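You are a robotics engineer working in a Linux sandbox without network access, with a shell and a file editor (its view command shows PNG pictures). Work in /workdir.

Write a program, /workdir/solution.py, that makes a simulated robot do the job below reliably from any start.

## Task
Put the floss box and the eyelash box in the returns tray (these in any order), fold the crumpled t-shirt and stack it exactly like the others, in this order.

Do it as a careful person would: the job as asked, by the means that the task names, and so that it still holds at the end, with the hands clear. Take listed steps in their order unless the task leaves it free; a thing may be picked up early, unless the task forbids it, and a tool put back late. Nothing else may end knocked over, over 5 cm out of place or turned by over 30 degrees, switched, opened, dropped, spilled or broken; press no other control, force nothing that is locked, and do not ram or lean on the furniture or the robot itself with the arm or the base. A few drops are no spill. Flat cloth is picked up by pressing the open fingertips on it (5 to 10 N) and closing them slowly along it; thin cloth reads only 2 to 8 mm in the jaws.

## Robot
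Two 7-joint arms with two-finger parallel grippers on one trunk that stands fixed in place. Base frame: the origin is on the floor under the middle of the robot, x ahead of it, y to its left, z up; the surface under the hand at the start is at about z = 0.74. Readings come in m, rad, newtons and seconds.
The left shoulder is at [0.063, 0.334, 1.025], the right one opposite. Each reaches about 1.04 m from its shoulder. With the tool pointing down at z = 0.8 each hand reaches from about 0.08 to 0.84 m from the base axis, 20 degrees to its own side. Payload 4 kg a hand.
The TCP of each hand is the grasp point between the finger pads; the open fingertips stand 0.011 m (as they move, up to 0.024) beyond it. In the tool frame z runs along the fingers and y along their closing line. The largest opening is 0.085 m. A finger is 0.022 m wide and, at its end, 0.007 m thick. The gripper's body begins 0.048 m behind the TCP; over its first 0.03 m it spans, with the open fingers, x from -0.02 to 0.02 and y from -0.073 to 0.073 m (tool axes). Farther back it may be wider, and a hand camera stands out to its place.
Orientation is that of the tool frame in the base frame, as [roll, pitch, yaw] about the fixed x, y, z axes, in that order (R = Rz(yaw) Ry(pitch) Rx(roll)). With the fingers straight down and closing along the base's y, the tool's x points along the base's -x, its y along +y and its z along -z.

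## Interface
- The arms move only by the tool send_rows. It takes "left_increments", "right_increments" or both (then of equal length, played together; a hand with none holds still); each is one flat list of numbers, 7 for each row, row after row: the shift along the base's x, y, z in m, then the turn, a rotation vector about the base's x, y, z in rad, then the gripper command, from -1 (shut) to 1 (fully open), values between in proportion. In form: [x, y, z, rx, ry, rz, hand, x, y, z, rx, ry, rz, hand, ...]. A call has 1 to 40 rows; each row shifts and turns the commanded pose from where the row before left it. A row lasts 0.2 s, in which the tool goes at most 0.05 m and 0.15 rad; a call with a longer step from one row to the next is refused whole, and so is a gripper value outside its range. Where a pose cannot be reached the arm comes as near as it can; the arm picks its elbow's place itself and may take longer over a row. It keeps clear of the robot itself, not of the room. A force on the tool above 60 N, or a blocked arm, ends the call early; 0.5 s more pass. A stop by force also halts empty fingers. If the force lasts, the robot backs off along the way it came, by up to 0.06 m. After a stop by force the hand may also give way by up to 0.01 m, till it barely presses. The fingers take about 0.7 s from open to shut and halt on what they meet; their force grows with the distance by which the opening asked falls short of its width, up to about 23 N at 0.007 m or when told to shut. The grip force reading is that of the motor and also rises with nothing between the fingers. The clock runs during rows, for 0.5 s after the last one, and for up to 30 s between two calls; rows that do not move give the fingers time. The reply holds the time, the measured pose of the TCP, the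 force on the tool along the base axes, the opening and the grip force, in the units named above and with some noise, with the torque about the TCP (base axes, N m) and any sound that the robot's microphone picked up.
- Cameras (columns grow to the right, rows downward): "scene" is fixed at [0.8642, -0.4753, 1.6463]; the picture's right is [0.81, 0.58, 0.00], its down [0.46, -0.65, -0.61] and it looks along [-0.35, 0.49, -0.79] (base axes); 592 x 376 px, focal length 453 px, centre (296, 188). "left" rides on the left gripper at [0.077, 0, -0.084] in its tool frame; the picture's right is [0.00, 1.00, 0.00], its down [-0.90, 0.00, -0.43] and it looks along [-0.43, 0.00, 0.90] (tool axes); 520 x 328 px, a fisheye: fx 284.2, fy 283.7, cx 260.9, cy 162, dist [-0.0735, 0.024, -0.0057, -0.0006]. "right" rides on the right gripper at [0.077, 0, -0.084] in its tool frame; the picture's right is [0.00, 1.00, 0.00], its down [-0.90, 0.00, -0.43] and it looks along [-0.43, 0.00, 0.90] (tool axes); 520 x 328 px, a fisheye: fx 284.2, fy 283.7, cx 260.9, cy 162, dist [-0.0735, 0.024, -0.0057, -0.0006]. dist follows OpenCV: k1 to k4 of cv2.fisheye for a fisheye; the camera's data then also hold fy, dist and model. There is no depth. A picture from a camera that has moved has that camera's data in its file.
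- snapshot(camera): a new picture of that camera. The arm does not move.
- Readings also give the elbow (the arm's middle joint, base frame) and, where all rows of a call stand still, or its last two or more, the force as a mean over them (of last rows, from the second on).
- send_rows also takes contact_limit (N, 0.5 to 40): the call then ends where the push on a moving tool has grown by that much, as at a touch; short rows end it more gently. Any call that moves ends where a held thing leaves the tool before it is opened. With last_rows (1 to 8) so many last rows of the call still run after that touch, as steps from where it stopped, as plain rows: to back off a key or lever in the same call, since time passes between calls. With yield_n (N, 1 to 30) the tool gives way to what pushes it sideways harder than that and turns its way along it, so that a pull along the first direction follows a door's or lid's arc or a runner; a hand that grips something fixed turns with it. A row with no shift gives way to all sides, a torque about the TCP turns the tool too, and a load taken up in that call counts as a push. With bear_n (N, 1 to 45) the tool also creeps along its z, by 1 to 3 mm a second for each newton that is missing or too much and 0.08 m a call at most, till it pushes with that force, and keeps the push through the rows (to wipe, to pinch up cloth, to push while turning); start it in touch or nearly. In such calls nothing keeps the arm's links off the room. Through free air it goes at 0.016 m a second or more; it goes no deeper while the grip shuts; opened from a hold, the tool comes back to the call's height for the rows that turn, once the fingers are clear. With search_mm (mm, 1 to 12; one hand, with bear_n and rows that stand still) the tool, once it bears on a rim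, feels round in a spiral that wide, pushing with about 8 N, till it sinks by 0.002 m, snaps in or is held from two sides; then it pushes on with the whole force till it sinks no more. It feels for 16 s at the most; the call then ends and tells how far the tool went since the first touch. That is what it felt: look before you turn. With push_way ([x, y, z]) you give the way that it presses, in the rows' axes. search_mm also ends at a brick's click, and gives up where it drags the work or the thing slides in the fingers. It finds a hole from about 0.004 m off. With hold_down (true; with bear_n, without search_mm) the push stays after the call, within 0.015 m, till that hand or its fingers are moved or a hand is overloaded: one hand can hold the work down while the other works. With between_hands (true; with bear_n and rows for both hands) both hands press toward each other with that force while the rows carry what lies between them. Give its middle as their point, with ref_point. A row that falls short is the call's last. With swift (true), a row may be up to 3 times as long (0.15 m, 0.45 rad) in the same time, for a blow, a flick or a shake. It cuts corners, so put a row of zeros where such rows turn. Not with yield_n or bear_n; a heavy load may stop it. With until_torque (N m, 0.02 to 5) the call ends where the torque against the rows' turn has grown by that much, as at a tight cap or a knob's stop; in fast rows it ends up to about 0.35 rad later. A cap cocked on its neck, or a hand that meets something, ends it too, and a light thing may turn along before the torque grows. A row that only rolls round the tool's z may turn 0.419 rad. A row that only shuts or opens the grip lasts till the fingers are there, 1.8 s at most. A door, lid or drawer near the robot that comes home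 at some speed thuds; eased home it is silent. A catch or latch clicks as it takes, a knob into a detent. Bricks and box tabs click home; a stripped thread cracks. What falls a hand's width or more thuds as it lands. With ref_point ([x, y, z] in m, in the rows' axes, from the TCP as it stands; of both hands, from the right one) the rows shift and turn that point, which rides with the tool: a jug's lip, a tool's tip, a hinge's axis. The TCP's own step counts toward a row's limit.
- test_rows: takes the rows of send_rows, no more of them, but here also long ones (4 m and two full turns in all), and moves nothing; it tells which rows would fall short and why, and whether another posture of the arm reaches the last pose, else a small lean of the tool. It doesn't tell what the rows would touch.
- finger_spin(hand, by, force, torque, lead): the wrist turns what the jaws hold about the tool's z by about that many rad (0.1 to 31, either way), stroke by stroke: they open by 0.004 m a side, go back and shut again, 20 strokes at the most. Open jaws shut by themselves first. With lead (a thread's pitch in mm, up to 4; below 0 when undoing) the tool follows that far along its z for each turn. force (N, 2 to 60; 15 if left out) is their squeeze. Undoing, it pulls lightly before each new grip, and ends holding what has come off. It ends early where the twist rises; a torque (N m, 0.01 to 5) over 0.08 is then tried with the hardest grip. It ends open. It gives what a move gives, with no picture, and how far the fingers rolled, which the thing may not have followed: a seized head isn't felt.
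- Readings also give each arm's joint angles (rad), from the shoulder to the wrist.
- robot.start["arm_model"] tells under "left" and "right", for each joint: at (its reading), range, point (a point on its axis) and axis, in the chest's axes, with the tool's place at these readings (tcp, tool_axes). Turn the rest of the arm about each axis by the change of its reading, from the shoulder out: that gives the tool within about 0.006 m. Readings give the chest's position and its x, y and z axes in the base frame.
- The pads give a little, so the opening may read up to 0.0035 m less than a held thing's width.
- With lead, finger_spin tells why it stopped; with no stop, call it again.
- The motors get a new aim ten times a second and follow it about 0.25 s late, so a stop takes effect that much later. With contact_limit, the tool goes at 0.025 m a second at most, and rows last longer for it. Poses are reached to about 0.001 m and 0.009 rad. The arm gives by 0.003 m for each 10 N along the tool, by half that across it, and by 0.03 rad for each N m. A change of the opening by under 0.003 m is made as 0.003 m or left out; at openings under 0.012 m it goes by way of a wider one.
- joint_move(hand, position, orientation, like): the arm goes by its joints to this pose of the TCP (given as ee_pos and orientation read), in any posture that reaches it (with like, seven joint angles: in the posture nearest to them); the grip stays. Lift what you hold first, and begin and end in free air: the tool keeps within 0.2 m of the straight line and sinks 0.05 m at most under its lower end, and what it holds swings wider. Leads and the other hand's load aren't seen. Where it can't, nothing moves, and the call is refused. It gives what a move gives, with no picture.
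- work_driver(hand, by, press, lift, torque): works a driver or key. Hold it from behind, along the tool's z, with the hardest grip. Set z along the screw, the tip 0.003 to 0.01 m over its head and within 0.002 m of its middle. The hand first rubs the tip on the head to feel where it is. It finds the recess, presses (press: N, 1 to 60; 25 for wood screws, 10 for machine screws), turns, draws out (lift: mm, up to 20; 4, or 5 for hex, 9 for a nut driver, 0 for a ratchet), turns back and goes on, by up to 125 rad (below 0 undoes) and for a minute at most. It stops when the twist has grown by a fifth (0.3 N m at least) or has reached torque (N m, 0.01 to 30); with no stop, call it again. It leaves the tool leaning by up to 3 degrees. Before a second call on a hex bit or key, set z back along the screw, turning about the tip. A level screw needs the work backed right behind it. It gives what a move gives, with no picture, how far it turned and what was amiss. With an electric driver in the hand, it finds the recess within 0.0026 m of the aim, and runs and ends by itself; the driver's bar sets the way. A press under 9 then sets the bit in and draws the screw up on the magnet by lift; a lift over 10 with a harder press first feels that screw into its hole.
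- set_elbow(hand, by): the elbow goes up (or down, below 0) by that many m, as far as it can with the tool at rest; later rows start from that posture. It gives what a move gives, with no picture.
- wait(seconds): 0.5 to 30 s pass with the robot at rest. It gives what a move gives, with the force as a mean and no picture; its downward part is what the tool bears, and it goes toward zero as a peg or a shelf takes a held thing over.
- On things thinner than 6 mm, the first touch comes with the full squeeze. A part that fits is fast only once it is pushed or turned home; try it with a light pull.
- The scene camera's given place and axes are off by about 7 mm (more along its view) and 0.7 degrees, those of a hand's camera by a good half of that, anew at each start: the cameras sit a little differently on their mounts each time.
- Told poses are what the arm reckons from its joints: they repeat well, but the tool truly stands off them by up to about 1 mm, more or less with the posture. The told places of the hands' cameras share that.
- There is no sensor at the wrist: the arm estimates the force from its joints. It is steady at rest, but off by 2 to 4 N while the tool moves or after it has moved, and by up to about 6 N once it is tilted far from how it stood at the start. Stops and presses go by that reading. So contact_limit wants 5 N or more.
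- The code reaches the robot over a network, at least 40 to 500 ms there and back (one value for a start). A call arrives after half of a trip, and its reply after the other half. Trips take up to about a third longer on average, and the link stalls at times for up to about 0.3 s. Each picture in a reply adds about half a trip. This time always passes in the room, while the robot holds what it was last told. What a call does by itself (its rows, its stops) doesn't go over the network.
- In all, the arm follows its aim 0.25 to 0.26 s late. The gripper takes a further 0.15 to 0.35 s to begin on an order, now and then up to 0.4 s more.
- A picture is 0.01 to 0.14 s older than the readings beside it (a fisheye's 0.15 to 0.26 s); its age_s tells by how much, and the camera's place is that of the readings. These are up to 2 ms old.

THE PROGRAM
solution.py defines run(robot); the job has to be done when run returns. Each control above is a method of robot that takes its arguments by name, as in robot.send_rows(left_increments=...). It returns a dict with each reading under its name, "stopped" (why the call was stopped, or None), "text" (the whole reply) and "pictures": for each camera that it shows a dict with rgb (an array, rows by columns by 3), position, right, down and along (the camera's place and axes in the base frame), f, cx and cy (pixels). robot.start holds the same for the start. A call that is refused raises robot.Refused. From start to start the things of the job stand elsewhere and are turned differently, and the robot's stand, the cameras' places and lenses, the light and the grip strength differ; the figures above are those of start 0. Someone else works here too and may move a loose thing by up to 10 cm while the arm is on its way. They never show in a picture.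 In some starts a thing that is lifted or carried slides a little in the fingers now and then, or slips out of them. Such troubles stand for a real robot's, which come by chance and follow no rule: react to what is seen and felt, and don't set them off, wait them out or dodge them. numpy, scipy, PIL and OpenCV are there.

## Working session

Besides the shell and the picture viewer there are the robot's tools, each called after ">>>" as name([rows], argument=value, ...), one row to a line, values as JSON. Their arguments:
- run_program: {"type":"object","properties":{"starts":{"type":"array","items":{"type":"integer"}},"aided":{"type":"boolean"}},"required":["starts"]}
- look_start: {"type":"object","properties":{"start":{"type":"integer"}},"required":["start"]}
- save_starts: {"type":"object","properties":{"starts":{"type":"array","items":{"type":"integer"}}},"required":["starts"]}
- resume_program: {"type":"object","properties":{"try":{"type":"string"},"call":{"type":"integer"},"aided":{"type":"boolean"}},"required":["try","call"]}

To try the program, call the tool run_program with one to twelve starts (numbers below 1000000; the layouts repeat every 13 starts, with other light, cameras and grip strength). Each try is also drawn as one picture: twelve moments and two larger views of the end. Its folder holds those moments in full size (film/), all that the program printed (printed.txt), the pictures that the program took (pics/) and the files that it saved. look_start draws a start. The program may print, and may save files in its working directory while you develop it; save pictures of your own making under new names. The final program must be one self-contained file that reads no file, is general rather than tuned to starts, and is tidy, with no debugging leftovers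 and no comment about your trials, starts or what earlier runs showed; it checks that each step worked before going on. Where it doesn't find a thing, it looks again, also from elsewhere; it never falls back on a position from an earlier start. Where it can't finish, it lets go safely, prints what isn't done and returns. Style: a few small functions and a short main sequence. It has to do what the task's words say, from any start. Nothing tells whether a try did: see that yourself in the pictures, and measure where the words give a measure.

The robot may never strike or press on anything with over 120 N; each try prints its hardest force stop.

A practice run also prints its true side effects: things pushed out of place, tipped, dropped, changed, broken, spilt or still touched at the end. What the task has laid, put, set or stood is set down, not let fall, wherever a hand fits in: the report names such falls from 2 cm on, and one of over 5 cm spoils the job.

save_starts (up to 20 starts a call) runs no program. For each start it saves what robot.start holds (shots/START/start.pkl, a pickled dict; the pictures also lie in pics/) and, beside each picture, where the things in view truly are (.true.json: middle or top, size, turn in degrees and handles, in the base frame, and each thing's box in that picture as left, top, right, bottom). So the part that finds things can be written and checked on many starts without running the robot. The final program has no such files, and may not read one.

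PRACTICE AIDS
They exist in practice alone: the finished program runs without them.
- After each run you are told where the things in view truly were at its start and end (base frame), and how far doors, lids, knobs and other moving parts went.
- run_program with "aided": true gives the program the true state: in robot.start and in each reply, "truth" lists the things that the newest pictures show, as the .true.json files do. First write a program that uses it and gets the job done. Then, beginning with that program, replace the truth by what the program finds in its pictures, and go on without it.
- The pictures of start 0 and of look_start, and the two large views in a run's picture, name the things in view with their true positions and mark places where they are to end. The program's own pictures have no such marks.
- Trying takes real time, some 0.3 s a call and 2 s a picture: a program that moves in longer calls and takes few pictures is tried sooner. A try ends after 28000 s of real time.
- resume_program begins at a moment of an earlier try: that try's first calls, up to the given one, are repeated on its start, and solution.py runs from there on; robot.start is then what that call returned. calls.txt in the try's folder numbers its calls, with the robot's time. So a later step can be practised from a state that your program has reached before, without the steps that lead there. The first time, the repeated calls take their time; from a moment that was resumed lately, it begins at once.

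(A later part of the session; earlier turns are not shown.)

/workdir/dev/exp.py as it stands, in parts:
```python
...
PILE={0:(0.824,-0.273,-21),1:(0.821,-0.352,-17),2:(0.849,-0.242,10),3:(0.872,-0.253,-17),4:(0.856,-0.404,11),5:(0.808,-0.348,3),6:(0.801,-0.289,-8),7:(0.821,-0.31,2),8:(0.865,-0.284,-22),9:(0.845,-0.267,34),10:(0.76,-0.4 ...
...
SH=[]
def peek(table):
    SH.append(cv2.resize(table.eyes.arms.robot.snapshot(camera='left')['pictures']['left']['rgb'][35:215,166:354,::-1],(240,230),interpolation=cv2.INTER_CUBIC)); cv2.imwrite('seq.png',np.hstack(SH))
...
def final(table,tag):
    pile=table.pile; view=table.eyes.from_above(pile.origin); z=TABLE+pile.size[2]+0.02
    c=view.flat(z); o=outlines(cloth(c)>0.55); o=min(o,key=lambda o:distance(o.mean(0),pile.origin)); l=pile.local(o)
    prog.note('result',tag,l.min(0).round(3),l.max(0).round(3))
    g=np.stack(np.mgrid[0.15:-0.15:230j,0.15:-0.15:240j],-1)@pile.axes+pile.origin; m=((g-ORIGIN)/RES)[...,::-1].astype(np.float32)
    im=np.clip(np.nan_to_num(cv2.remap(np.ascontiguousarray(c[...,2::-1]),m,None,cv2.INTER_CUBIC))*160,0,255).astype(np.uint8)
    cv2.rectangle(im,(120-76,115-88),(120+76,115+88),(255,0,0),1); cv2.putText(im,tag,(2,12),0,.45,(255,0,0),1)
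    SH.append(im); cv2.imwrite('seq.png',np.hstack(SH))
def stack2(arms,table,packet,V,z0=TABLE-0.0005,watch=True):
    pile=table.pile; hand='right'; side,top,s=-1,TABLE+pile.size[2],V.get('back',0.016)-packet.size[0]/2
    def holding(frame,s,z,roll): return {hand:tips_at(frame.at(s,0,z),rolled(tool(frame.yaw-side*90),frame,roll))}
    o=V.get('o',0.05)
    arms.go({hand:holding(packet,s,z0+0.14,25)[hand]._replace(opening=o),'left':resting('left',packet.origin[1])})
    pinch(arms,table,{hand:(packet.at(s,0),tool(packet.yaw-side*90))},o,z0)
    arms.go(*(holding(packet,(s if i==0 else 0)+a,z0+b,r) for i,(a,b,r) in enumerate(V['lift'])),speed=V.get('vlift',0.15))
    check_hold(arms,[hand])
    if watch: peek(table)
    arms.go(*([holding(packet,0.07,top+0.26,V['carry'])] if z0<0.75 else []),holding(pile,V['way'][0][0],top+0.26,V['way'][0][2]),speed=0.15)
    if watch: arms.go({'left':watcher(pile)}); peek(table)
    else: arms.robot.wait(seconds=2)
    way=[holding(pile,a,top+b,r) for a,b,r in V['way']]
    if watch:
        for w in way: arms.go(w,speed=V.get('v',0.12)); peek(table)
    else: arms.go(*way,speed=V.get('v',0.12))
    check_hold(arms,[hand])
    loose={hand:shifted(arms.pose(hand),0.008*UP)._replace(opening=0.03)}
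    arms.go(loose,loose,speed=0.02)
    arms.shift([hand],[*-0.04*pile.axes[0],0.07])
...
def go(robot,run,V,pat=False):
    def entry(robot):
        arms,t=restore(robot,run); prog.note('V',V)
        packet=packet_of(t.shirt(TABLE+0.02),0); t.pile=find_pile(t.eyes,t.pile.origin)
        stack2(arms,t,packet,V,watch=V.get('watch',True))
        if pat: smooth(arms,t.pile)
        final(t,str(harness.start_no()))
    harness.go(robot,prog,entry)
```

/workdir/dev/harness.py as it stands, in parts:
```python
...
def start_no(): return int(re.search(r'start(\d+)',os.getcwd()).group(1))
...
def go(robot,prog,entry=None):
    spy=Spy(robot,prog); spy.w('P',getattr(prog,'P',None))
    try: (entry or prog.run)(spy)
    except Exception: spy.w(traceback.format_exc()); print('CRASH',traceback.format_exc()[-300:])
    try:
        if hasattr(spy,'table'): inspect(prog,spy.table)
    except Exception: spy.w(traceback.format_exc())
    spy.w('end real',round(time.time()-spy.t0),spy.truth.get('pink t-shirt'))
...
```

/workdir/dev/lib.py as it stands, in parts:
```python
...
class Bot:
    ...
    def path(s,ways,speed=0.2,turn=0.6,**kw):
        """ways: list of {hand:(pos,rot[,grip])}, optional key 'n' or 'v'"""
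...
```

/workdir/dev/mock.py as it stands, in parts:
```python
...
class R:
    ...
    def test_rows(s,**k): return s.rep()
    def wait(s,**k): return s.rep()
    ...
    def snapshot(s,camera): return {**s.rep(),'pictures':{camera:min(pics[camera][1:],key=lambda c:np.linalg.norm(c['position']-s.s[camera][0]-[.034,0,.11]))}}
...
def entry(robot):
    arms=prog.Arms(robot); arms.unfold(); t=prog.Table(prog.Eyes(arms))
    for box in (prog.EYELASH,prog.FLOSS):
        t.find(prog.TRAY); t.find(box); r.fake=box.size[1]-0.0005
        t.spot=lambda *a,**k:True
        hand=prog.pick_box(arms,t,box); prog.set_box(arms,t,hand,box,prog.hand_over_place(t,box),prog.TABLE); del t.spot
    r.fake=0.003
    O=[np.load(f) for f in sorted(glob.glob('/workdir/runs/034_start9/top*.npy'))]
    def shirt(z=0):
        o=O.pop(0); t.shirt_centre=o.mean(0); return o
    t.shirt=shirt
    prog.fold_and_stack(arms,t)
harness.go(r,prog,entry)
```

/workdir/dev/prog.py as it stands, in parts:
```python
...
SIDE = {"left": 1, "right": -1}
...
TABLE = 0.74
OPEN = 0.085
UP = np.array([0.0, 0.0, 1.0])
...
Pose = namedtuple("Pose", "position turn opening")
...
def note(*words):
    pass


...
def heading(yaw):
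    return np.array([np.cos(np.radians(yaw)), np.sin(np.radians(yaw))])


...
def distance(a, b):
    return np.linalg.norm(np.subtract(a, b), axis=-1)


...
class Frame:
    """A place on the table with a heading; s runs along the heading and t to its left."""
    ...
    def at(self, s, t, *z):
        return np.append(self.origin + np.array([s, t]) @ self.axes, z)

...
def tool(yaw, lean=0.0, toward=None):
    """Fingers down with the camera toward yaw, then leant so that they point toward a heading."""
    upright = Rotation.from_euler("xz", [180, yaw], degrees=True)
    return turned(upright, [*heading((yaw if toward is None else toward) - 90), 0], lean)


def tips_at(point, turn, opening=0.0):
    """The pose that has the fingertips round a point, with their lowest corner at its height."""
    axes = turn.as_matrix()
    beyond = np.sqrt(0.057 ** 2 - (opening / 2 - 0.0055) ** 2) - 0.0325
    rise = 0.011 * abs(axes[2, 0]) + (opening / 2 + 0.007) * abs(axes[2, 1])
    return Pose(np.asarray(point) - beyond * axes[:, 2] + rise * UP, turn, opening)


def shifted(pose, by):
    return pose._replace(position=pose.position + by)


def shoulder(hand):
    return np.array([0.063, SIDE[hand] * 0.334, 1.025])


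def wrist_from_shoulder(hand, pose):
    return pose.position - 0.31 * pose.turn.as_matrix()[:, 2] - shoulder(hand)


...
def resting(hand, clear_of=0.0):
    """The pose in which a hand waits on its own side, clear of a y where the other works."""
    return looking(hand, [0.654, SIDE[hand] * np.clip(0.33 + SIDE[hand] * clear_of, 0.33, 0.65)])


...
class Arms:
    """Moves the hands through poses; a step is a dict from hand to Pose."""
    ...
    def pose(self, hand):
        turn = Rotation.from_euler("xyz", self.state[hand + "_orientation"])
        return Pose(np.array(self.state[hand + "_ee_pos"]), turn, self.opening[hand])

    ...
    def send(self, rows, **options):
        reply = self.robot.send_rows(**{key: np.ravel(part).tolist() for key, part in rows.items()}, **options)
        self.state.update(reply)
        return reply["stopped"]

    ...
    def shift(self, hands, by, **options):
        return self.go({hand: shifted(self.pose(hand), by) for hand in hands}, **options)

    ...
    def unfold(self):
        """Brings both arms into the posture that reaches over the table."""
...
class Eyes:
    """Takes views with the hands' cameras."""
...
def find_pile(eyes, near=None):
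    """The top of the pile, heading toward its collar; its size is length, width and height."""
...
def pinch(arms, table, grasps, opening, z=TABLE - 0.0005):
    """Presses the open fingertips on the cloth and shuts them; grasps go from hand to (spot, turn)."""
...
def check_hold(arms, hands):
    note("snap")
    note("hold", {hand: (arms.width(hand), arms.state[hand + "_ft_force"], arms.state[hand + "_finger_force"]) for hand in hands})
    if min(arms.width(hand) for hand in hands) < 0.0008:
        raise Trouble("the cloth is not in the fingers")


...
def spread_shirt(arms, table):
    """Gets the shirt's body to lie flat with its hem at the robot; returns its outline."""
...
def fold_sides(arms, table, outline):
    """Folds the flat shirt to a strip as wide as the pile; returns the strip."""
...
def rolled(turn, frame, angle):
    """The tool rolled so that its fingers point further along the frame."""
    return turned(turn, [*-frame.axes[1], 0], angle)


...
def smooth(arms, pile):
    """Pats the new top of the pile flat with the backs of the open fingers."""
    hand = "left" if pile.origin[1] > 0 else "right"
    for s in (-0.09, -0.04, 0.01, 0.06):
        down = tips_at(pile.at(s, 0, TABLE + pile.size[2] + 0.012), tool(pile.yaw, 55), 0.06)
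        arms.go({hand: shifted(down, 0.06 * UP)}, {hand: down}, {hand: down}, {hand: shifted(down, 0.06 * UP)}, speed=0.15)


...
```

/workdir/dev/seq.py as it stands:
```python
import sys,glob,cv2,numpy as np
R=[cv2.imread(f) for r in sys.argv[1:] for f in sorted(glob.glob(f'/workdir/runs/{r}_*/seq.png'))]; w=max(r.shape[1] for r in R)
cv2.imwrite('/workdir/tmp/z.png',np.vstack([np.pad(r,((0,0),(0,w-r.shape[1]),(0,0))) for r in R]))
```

View /workdir/tmp/z.png

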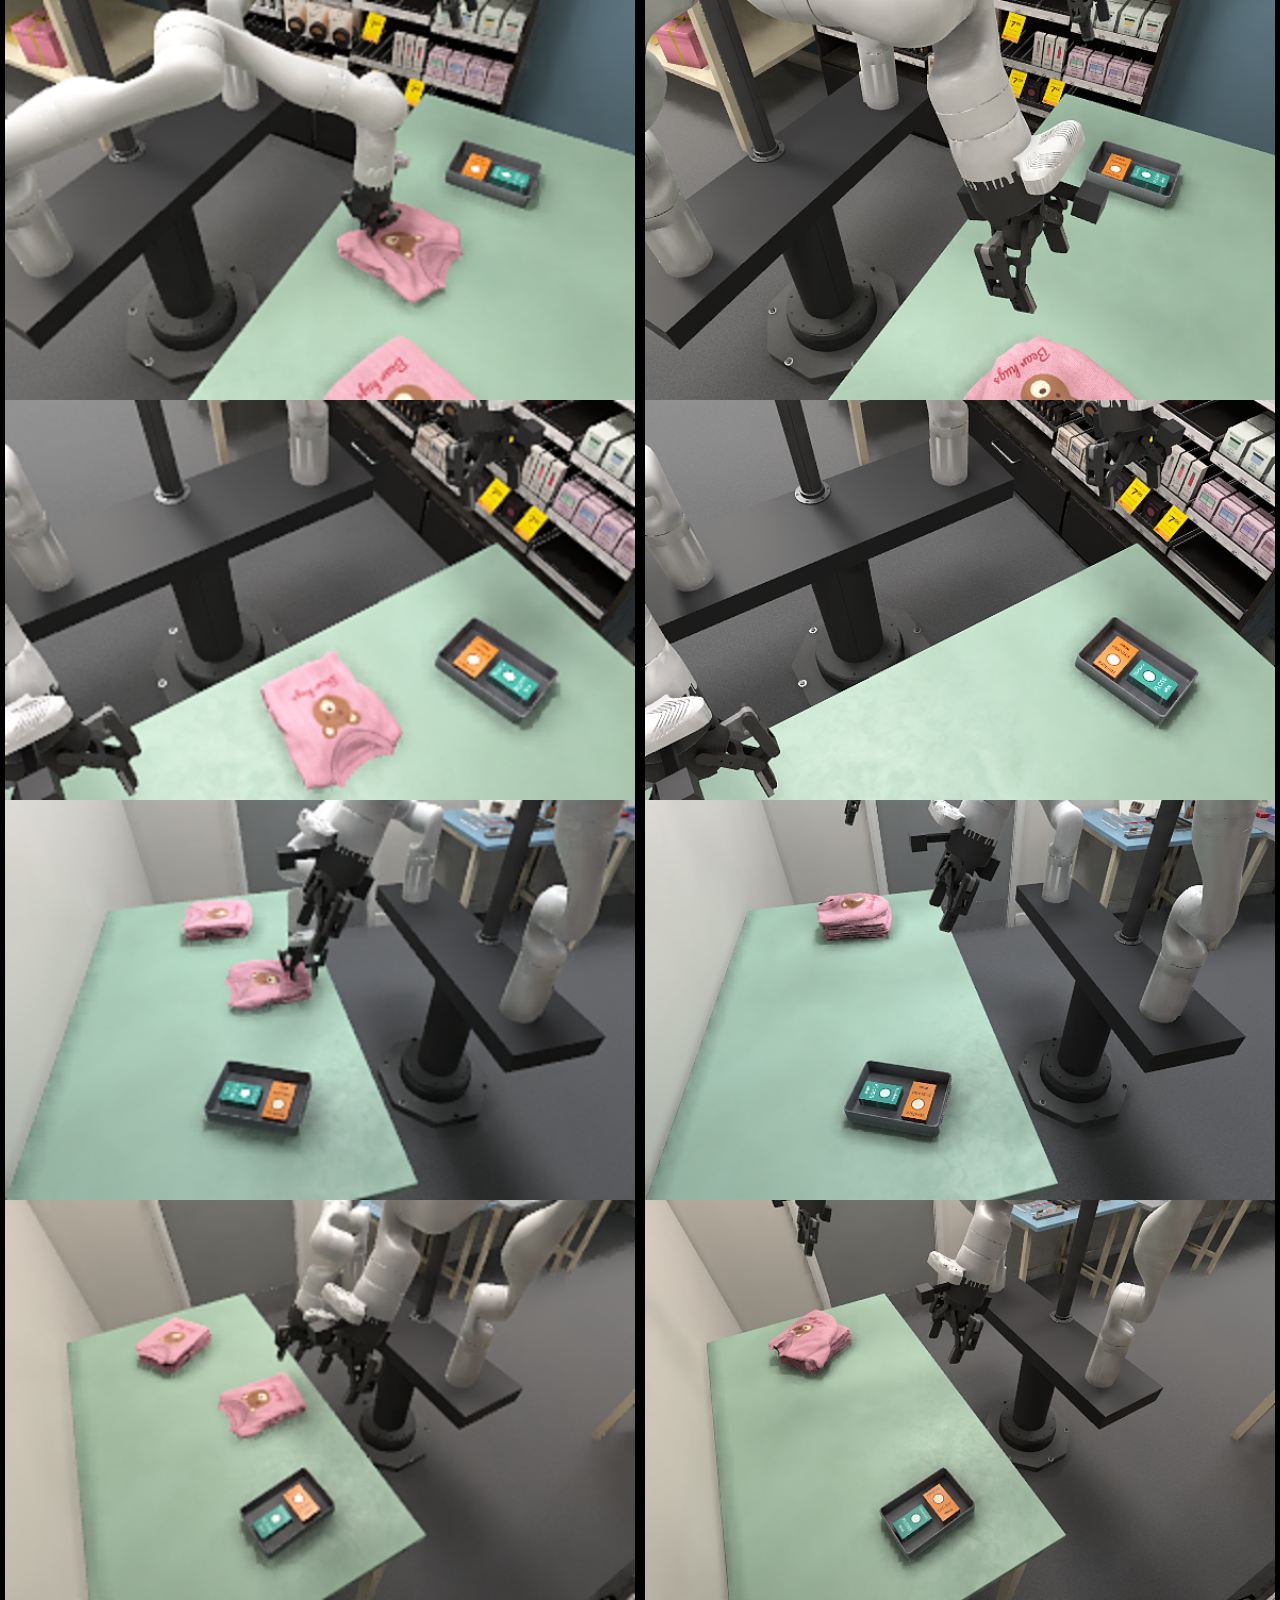

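```bash
cd /workdir; python3 - <<'E'
s=open('/workdir/dev/exp.py').read()
s=s.replace("        if pat: smooth(arms,t.pile)\n        final(t,str(harness.start_no()))\n","        final(t,str(harness.start_no()))\n        if pat: smooth(arms,t.pile); final(t,'pat')\n")
s=s.replace("    if watch: peek(table)\n    arms.go(*([","    arms.go(*([")
open('/workdir/dev/exp.py','w').write(s)
s=open('/workdir/dev/harness.py').read()
s=s.replace("if hasattr(spy,'table')","if 'table' in spy.__dict__")
open('/workdir/dev/harness.py','w').write(s)
E
cat > solution.py <<'E'
import sys; sys.path.insert(0,'/workdir/dev')
import exp
def run(robot):
    exp.go(robot,'037',dict(exp.BASE,watch=False),pat=True)
E
```

```text
(no output)
```

>>> resume_program(try="037_start409", call=122)

```text
start 409: the program ran to its end; ended at 294 s after 26 calls; force stops 0; side effects: none; picture: runs/040_start409/film.png
truly, at the start (base frame, m): floss box middle [0.574, 0.383, 0.752], turned -17.0 degrees; returns top [0.742, 0.448, 0.744], turned -115.0 degrees; eyelash box middle [0.598, -0.225, 0.75], turned 175.0 degrees; pink t-shirt middle [0.707, 0.141, 0.752], its own corners (two of the hem, then the upper outer ends) [[0.858, 0.189, 0.762], [0.654, 0.148, 0.771], [0.628, -0.091, 0.741], [0.595, 0.238, 0.753]], the middle of its top edge [0.761, 0.125, 0.742], 42% lying open; returns tray middle [0.742, 0.448, 0.76], turned -115.0 degrees; folded pink t-shirt middle [0.801, -0.289, 0.792], turned -98.0 degrees; folded pink t-shirt middle [0.8, -0.294, 0.771], turned -97.0 degrees; folded pink t-shirt middle [0.805, -0.303, 0.75], turned -99.0 degrees
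truly, at the end (base frame, m): floss box middle [0.781, 0.433, 0.756], turned 65.0 degrees; returns top [0.742, 0.448, 0.744], turned -115.0 degrees; eyelash box middle [0.706, 0.467, 0.754], turned -25.0 degrees; pink t-shirt middle [0.808, -0.293, 0.819], its own corners (two of the hem, then the upper outer ends) [[0.912, -0.271, 0.815], [0.847, -0.291, 0.803], [0.887, -0.28, 0.812], [0.874, -0.33, 0.814]], the middle of its top edge [0.9, -0.325, 0.812], 24% lying open; folded pink t-shirt middle [0.801, -0.289, 0.792], turned -98.0 degrees; folded pink t-shirt middle [0.8, -0.294, 0.771], turned -97.0 degrees; folded pink t-shirt middle [0.805, -0.303, 0.75], turned -99.0 degrees; returns tray middle [0.742, 0.448, 0.76], turned -115.0 degrees
```

>>> resume_program(try="037_start412", call=123)

```text
start 412: the program ran to its end; ended at 323 s after 26 calls; force stops 0; side effects: none; picture: runs/041_start412/film.png
truly, at the start (base frame, m): floss box middle [0.563, 0.392, 0.752], turned 8.0 degrees; returns top [0.753, 0.48, 0.744], turned -81.0 degrees; eyelash box middle [0.567, -0.233, 0.75], turned 164.0 degrees; pink t-shirt middle [0.652, 0.161, 0.752], its own corners (two of the hem, then the upper outer ends) [[0.773, 0.264, 0.763], [0.6, 0.148, 0.771], [0.666, -0.083, 0.741], [0.511, 0.209, 0.753]], the middle of its top edge [0.708, 0.166, 0.742], 41% lying open; returns tray middle [0.753, 0.48, 0.76], turned -81.0 degrees
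truly, at the end (base frame, m): floss box middle [0.796, 0.489, 0.756], turned 99.0 degrees; returns top [0.753, 0.48, 0.744], turned -81.0 degrees; eyelash box middle [0.717, 0.477, 0.754], turned -171.0 degrees; pink t-shirt middle [0.843, -0.284, 0.814], its own corners (two of the hem, then the upper outer ends) [[0.886, -0.215, 0.818], [0.886, -0.252, 0.811], [0.873, -0.237, 0.821], [0.913, -0.265, 0.816]], the middle of its top edge [0.95, -0.24, 0.804], 29% lying open; folded pink t-shirt middle [0.846, -0.267, 0.792], turned -56.0 degrees; folded pink t-shirt middle [0.843, -0.272, 0.771], turned -55.0 degrees; folded pink t-shirt middle [0.852, -0.274, 0.75], turned -57.0 degrees; returns tray middle [0.753, 0.48, 0.76], turned -81.0 degrees
```

```bash
cd /workdir; python3 dev/seq.py 040 041;  grep -hE "packet|pile|result|hold|end real" runs/04[01]_*/log.txt | cut -c1-200
```

```text
[4 244s] packet [0.674 0.069] -0.2 [0.234 0.204] 0.876 [0.182 0.186 0.186 0.188 0.19  0.198 0.202 0.202]
[8 248s] pile [ 0.798 -0.29 ] -6.3 [0.222 0.182] 0.798 [0.099 0.107]
[12 261s] hold {'right': (0.0045, [1.6, 0.1, 9.3], 36.7)}
[13 264s] hold {'right': (0.004, [-4.8, 0.7, 0.5], 36.6)}
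[16 275s] hold {'right': (0.004, [-1.8, 0.3, 2.3], 36.8)}
[20 281s] result 409 [-0.113 -0.105] [0.12  0.087]
[26 294s] result pat [-0.113 -0.107] [0.119 0.086]
[26 294s] end real 245 None
[4 266s] packet [0.679 0.126] -0.1 [0.236 0.204] 0.874 [0.178 0.182 0.182 0.19  0.192 0.192 0.198 0.202]
[8 272s] pile [ 0.845 -0.27 ] 35.5 [0.225 0.184] 0.792 [0.101 0.109]
[12 285s] hold {'right': (0.0084, [0.2, 0.0, 7.9], 21.4)}
[13 289s] hold {'right': (0.0068, [0.8, 1.5, -3.4], 19.7)}
[16 300s] hold {'right': (0.0064, [-0.2, 1.1, -1.8], 18.0)}
[20 307s] result 412 [-0.124 -0.11 ] [0.118 0.087]
[26 323s] result pat [-0.125 -0.108] [0.119 0.088]
[26 323s] end real 304 None
```

View /workdir/tmp/z.png

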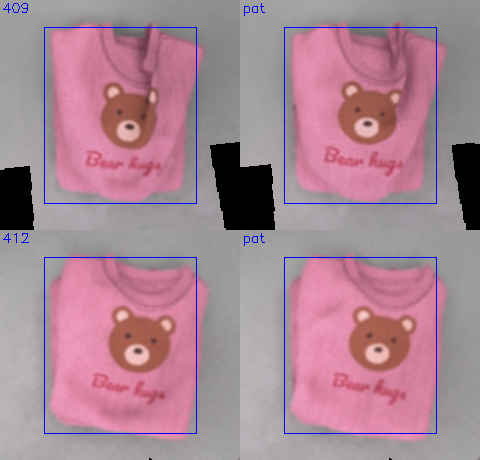

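```bash
cd /workdir; cat > solution.py <<'E'
import sys; sys.path.insert(0,'/workdir/dev')
import prog,re
from prog import *
def run(robot):
    arms=Arms(robot); arms.unfold()
    for j in robot.start['arm_model']['left']['joints'] if 'joints' in robot.start['arm_model']['left'] else [robot.start['arm_model']['left']]: print(str(j)[:900])
    f=Frame((0,0),0); turn=rolled(tool(-90,40),f,90); d=turn.as_matrix()[:,2]; print(d)
    arms.go({'right':resting('right',-0.3)})
    arms.go({'left':Pose(shoulder('left')+0.9*d+[0,0,0.02],turn,0)})
    for r in (1.0,1.02,1.03,1.035,1.04,1.045,1.06):
        rows,goal=arms.rows([{'left':Pose(shoulder('left')+r*d+[0,0,0.02],turn,0)}]*2,0.15); t=arms.state['clock']
        st=arms.send(rows); p=arms.pose('left')
        print(r,st,round(distance(p.position,shoulder('left')),4),p.turn.as_matrix()[:,2].round(3),arms.state['left_joint angles'],len(rows['left_increments']),round(arms.state['clock']-t,2),[l for l in arms.state['text'].split('\n') if not re.match('left_|right_|clock|chest',l)])
E
```

```text
(no output)
```

>>> run_program(starts=[0], aided=true)

```text
start 0: the program ran to its end; ended at 36 s after 11 calls; force stops 0; side effects: none; picture: runs/042_start0/film.png
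truly, at the start (base frame, m): floss box middle [0.592, 0.32, 0.752], turned 15.0 degrees; returns top [0.767, 0.358, 0.744], turned -89.0 degrees; eyelash box middle [0.583, -0.277, 0.75], turned -165.0 degrees; pink t-shirt middle [0.746, 0.118, 0.752], its own corners (two of the hem, then the upper outer ends) [[0.893, 0.18, 0.762], [0.693, 0.121, 0.771], [0.688, -0.119, 0.741], [0.626, 0.206, 0.753]], the middle of its top edge [0.801, 0.107, 0.742], 42% lying open; returns tray middle [0.767, 0.358, 0.76], turned -89.0 degrees; folded pink t-shirt middle [0.824, -0.273, 0.792], turned -111.0 degrees; folded pink t-shirt middle [0.821, -0.273, 0.771], turned -110.0 degrees; folded pink t-shirt middle [0.825, -0.278, 0.75], turned -112.0 degrees
truly, at the end (base frame, m): floss box middle [0.592, 0.32, 0.752], turned 15.0 degrees; returns top [0.767, 0.358, 0.744], turned -89.0 degrees; eyelash box middle [0.583, -0.277, 0.75], turned -165.0 degrees; pink t-shirt middle [0.746, 0.118, 0.752], its own corners (two of the hem, then the upper outer ends) [[0.893, 0.18, 0.762], [0.693, 0.121, 0.771], [0.688, -0.119, 0.741], [0.626, 0.206, 0.753]], the middle of its top edge [0.801, 0.107, 0.742], 42% lying open; folded pink t-shirt middle [0.824, -0.273, 0.792], turned -111.0 degrees; folded pink t-shirt middle [0.821, -0.273, 0.771], turned -110.0 degrees; folded pink t-shirt middle [0.825, -0.278, 0.75], turned -112.0 degrees
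{'at': [0.63722, 0.52273, 1.2322, 1.56137, -0.49742, 1.41197, -2.50909], 'range': [[-3.05433, 3.05433], [-2.19911, 2.19911], [-3.05433, 3.05433], [0.03491, 2.53073], [-3.05433, 3.05433], [-2.04204, 2.04204], [-3.05433, 3.05433]], 'point': [[0.06, 0.33, -0.1284], [0.0632, 0.3343, 0.0], [0.1514, 0.277, 0.1823], [0.2387, 0.2097, 0.3616], [0.4076, 0.3266, 0.3257], [0.4921, 0.3883, 0.309], [0.4923, 0.3882, 0.1416]], 'axis': [[0.0, 0.0, -1.0], [0.595, 0.8037, 0.0], [0.4012, -0.297, 0.8665], [-0.4592, 0.7532, 0.4709], [0.7963, 0.584, -0.1577], [-0.5915, 0.8063, -0.0004], [0.0006, -0.0001, -1.0]], 'slides': [False, False, False, False, False, False, False], 'tcp': [0.4924, 0.3882, -0.0005], 'tool_axes': [[-1.0, -0.0004, -0.0006], [-0.0004, 1.0, -0.0001], [0.0006, -0.0001, -1.0]]}
[ 7.66044443e-01 -6.42787610e-01  5.55111512e-17]
1.0 None 0.9995 [ 0.766 -0.643 -0.001] [1.016, 1.599, 1.817, 0.744, 0.126, -0.431, -0.36] 5 1.7 ["left joints allow a turn about the tool's z of: [4.538, -6.283]"]
1.02 None 1.0204 [ 0.766 -0.643  0.002] [0.941, 1.58, 1.803, 0.553, 0.148, -0.318, -0.365] 2 1.1 ["left joints allow a turn about the tool's z of: [4.538, -6.283]"]
1.03 None 1.0301 [ 0.766 -0.643 -0.002] [0.892, 1.562, 1.773, 0.435, 0.199, -0.251, -0.393] 2 1.1 ["left joints allow a turn about the tool's z of: [4.712, -6.283]"]
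1.035 None 1.0353 [ 0.766 -0.643 -0.002] [0.859, 1.552, 1.751, 0.356, 0.241, -0.206, -0.414] 2 1.1 ["left joints allow a turn about the tool's z of: [4.712, -6.283]"]
1.04 None 1.0402 [ 0.766 -0.643  0.002] [0.82, 1.541, 1.717, 0.26, 0.314, -0.15, -0.449] 2 1.1 ["left joints allow a turn about the tool's z of: [4.712, -6.283]"]
1.045 None 1.0445 [ 0.769 -0.64   0.003] [0.688, 1.529, -0.176, 0.04, 0.171, -0.002, 1.581] 2 5.8 ["left joints allow a turn about the tool's z of: [5.236, -6.283]"]
1.06 None 1.0447 [ 0.769 -0.64  -0.   ] [0.688, 1.531, -0.178, 0.042, 0.168, -0.002, 1.576] 2 0.9 ['left hand out of reach, approached as far as the arm can: row 1 (row 1: joint 4 at its end (1 is at the shoulder); short by 0.017 m and 0.0 rad)', "left joints allow a turn about the tool's z of: [4.189, -6.283]"]
```

```bash
cd /workdir; cp dev/prog.py dev/prog_v6.py; cat >> dev/exp.py <<'E'

# ---- two hands
Q=dict(t=0.04,far=0.09,touch=0.19,end=0.022,low=0.012,roll=65,slack=0.008,settle=2,v=0.12,short=0.014,o=0.06)
def hold2(frame,s,z,roll,yaw,t):
    hands=Frame(frame.origin,yaw)
    return {hand:tips_at(frame.at(s,side*t,z),rolled(tool(yaw-side*90,40),hands,roll)) for hand,side in SIDE.items()}
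def plan2(pile,V):
    top=TABLE+pile.size[2]; t=V['t']
    ok=lambda s:all(np.linalg.norm(wrist_from_shoulder(h,p))<0.726 for h,p in hold2(pile,s,top+V['touch']+0.04,90,0,t).items())
    far=next(s for s in np.arange(V['far'],-0.1,-0.002) if ok(s))
    end=V['end']-pile.size[0]/2; back=min(end,far-(V['touch']-V['low'])+V['slack'])
    over=[hold2(pile,far-0.12,top+V['touch']+0.05,80,0,t),hold2(pile,far,top+V['touch']+0.04,90,0,t)]
    down=[hold2(pile,far,top+V['touch']+0.005,90,0,t),hold2(pile,back,top+V['low'],V['roll'],pile.yaw/2,t)]
    return far,back,end,over,down,hold2(pile,end,top+V['low'],V['roll'],pile.yaw/2,t)
def lay2(arms,table,V):
    pile=table.pile; far,back,end,over,down,last=plan2(pile,V); prog.note('plan',round(far,3),'push',round(end-back,3))
    arms.go(*over,speed=0.15); arms.robot.wait(seconds=V['settle']); check_hold(arms,SIDE)
    arms.go(*down,speed=V['v'])
    if end-back>0.002: arms.go(last,speed=0.05)
    check_hold(arms,SIDE)
    loose={h:shifted(arms.pose(h),0.008*UP)._replace(opening=0.028) for h in SIDE}
    arms.go(loose,loose,speed=0.02)
    out={h:shifted(p,p.turn.apply([0,0,-0.05])) for h,p in loose.items()}
    arms.go(out,{h:shifted(p,0.08*UP+p.turn.apply([0,0,-0.06])) for h,p in out.items()},speed=0.15)
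def fold2(arms,table,strip,V):
    table.pile=find_pile(table.eyes,table.pile.origin); t=V['t']
    crease=Frame(strip.at(strip.size[0]/2-table.pile.size[0]-V['short'],0),strip.yaw)
    pinch(arms,table,{hand:(crease.at(0,side*t),tool(crease.yaw-side*90,40)) for hand,side in SIDE.items()},V['o'])
    arms.go(hold2(crease,0.02,TABLE+0.08,15,crease.yaw,t),hold2(crease,0.09,TABLE+0.235,45,0,t),hold2(crease,0.09,TABLE+0.3,70,0,t),speed=0.15)
    check_hold(arms,SIDE)
    lay2(arms,table,V)
E
cat > solution.py <<'E'
import sys; sys.path.insert(0,'/workdir/dev')
import prog,re,exp
from prog import *
def run(robot):
    arms=Arms(robot); arms.unfold(); V=exp.Q
    crease=Frame((0.70,0.05),0)
    arms.go(exp.hold2(crease,0,0.9,0,0,0.04),exp.hold2(crease,0.09,TABLE+0.235,45,0,0.04),exp.hold2(crease,0.09,TABLE+0.3,70,0,0.04))
    for k,p in exp.PILE.items():
        pile=Frame(p[:2],p[2],(0.224,0.184,0.062)); far,back,end,over,down,last=exp.plan2(pile,V)
        rows,goal=arms.rows([*over,*down,last],0.24)
        r=robot.test_rows(**{k:np.ravel(v[:40]).tolist() for k,v in rows.items()})
        print(k,round(far,3),round(end-back,3),len(rows['left_increments']),r['text'][:300].replace('\n',' | '))
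E
```

```text
(no output)
```

>>> run_program(starts=[0], aided=true)

```text
start 0: the program ran to its end; ended at 24 s after 16 calls; force stops 0; side effects: none; picture: runs/043_start0/film.png
truly, at the start (base frame, m): floss box middle [0.592, 0.32, 0.752], turned 15.0 degrees; returns top [0.767, 0.358, 0.744], turned -89.0 degrees; eyelash box middle [0.583, -0.277, 0.75], turned -165.0 degrees; pink t-shirt middle [0.746, 0.118, 0.752], its own corners (two of the hem, then the upper outer ends) [[0.893, 0.18, 0.762], [0.693, 0.121, 0.771], [0.688, -0.119, 0.741], [0.626, 0.206, 0.753]], the middle of its top edge [0.801, 0.107, 0.742], 42% lying open; returns tray middle [0.767, 0.358, 0.76], turned -89.0 degrees; folded pink t-shirt middle [0.824, -0.273, 0.792], turned -111.0 degrees; folded pink t-shirt middle [0.821, -0.273, 0.771], turned -110.0 degrees; folded pink t-shirt middle [0.825, -0.278, 0.75], turned -112.0 degrees
truly, at the end (base frame, m): floss box middle [0.592, 0.32, 0.752], turned 15.0 degrees; returns top [0.767, 0.358, 0.744], turned -89.0 degrees; eyelash box middle [0.583, -0.277, 0.75], turned -165.0 degrees; pink t-shirt middle [0.746, 0.118, 0.752], its own corners (two of the hem, then the upper outer ends) [[0.893, 0.18, 0.762], [0.693, 0.121, 0.771], [0.688, -0.119, 0.741], [0.626, 0.206, 0.753]], the middle of its top edge [0.801, 0.107, 0.742], 42% lying open; folded pink t-shirt middle [0.824, -0.273, 0.792], turned -111.0 degrees; folded pink t-shirt middle [0.821, -0.273, 0.771], turned -110.0 degrees; returns tray middle [0.767, 0.358, 0.76], turned -89.0 degrees; folded pink t-shirt middle [0.825, -0.278, 0.75], turned -112.0 degrees
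0 0.09 0.0 18 every row is in reach
1 0.058 0.022 20 every row is in reach
2 0.09 0.0 18 every row is in reach
3 0.07 0.01 18 every row is in reach
4 0.014 0.066 22 every row is in reach
5 0.09 0.0 20 every row is in reach
6 0.09 0.0 18 every row is in reach
7 0.09 0.0 19 every row is in reach
8 0.056 0.024 18 every row is in reach
9 0.09 0.0 19 every row is in reach
10 0.058 0.022 22 every row is in reach
11 0.074 0.006 20 every row is in reach
12 0.04 0.04 19 every row is in reach
```

```bash
cd /workdir; cat >> dev/exp.py <<'E'
def side(table):
    pile=table.pile; arms=table.eyes.arms; top=TABLE+pile.size[2]
    pose={"right":Pose(np.array([*(pile.origin-0.17*heading(5)),top+0.06]),tool(5,75),OPEN)}
    arms.go(pose,pose)
    SH.append(cv2.resize(arms.robot.snapshot(camera='right')['pictures']['right']['rgb'][30:260,140:380,::-1],(240,230))); cv2.imwrite('seq.png',np.hstack(SH))
    arms.shift(["right"],0.1*UP)
def full(robot,V):
    def fold_and_stack(arms,table):
        prog.note('V',V)
        strip=fold_sides(arms,table,spread_shirt(arms,table))
        V.get('fold',fold2)(arms,table,strip,V); final(table,str(harness.start_no())); smooth(arms,table.pile); final(table,'pat'); side(table)
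    prog.fold_and_stack=fold_and_stack; prog.SNAPS=True
    if V.get('only'):
        prog.Eyes.good=property(lambda self:[V['only']])
    harness.go(robot,prog)
E
cat > solution.py <<'E'
import sys; sys.path.insert(0,'/workdir/dev')
import exp,harness
k=harness.start_no()
V=dict(exp.Q,t=(0.04,0.05)[k%2],only='left' if k==419 else None)
def run(robot):
    exp.full(robot,V)
E
python3 - <<'E'
import sys; sys.path.insert(0,'dev'); sys.argv=['x','034_start9']
src=open('dev/mock.py').read().replace("prog.fold_and_stack(arms,t)","import exp; exp.fold2(arms,t,prog.fold_sides(arms,t,prog.spread_shirt(arms,t)),exp.Q); exp.final(t,'a'); prog.smooth(arms,t.pile); exp.side(t)")
exec(src)
E
tail -5 tmp/log.txt | cut -c1-200
```

```text
[85 0s] plan 0.09 push 0.0
[87 0s] hold {'left': (0.003, [0, 0, 0], 0), 'right': (0.003, [0, 0, 0], 0)}
[88 0s] hold {'left': (0.003, [0, 0, 0], 0), 'right': (0.003, [0, 0, 0], 0)}
[92 0s] result a [-0.106 -0.083] [0.101 0.086]
[99 0s] end real 9 None
```

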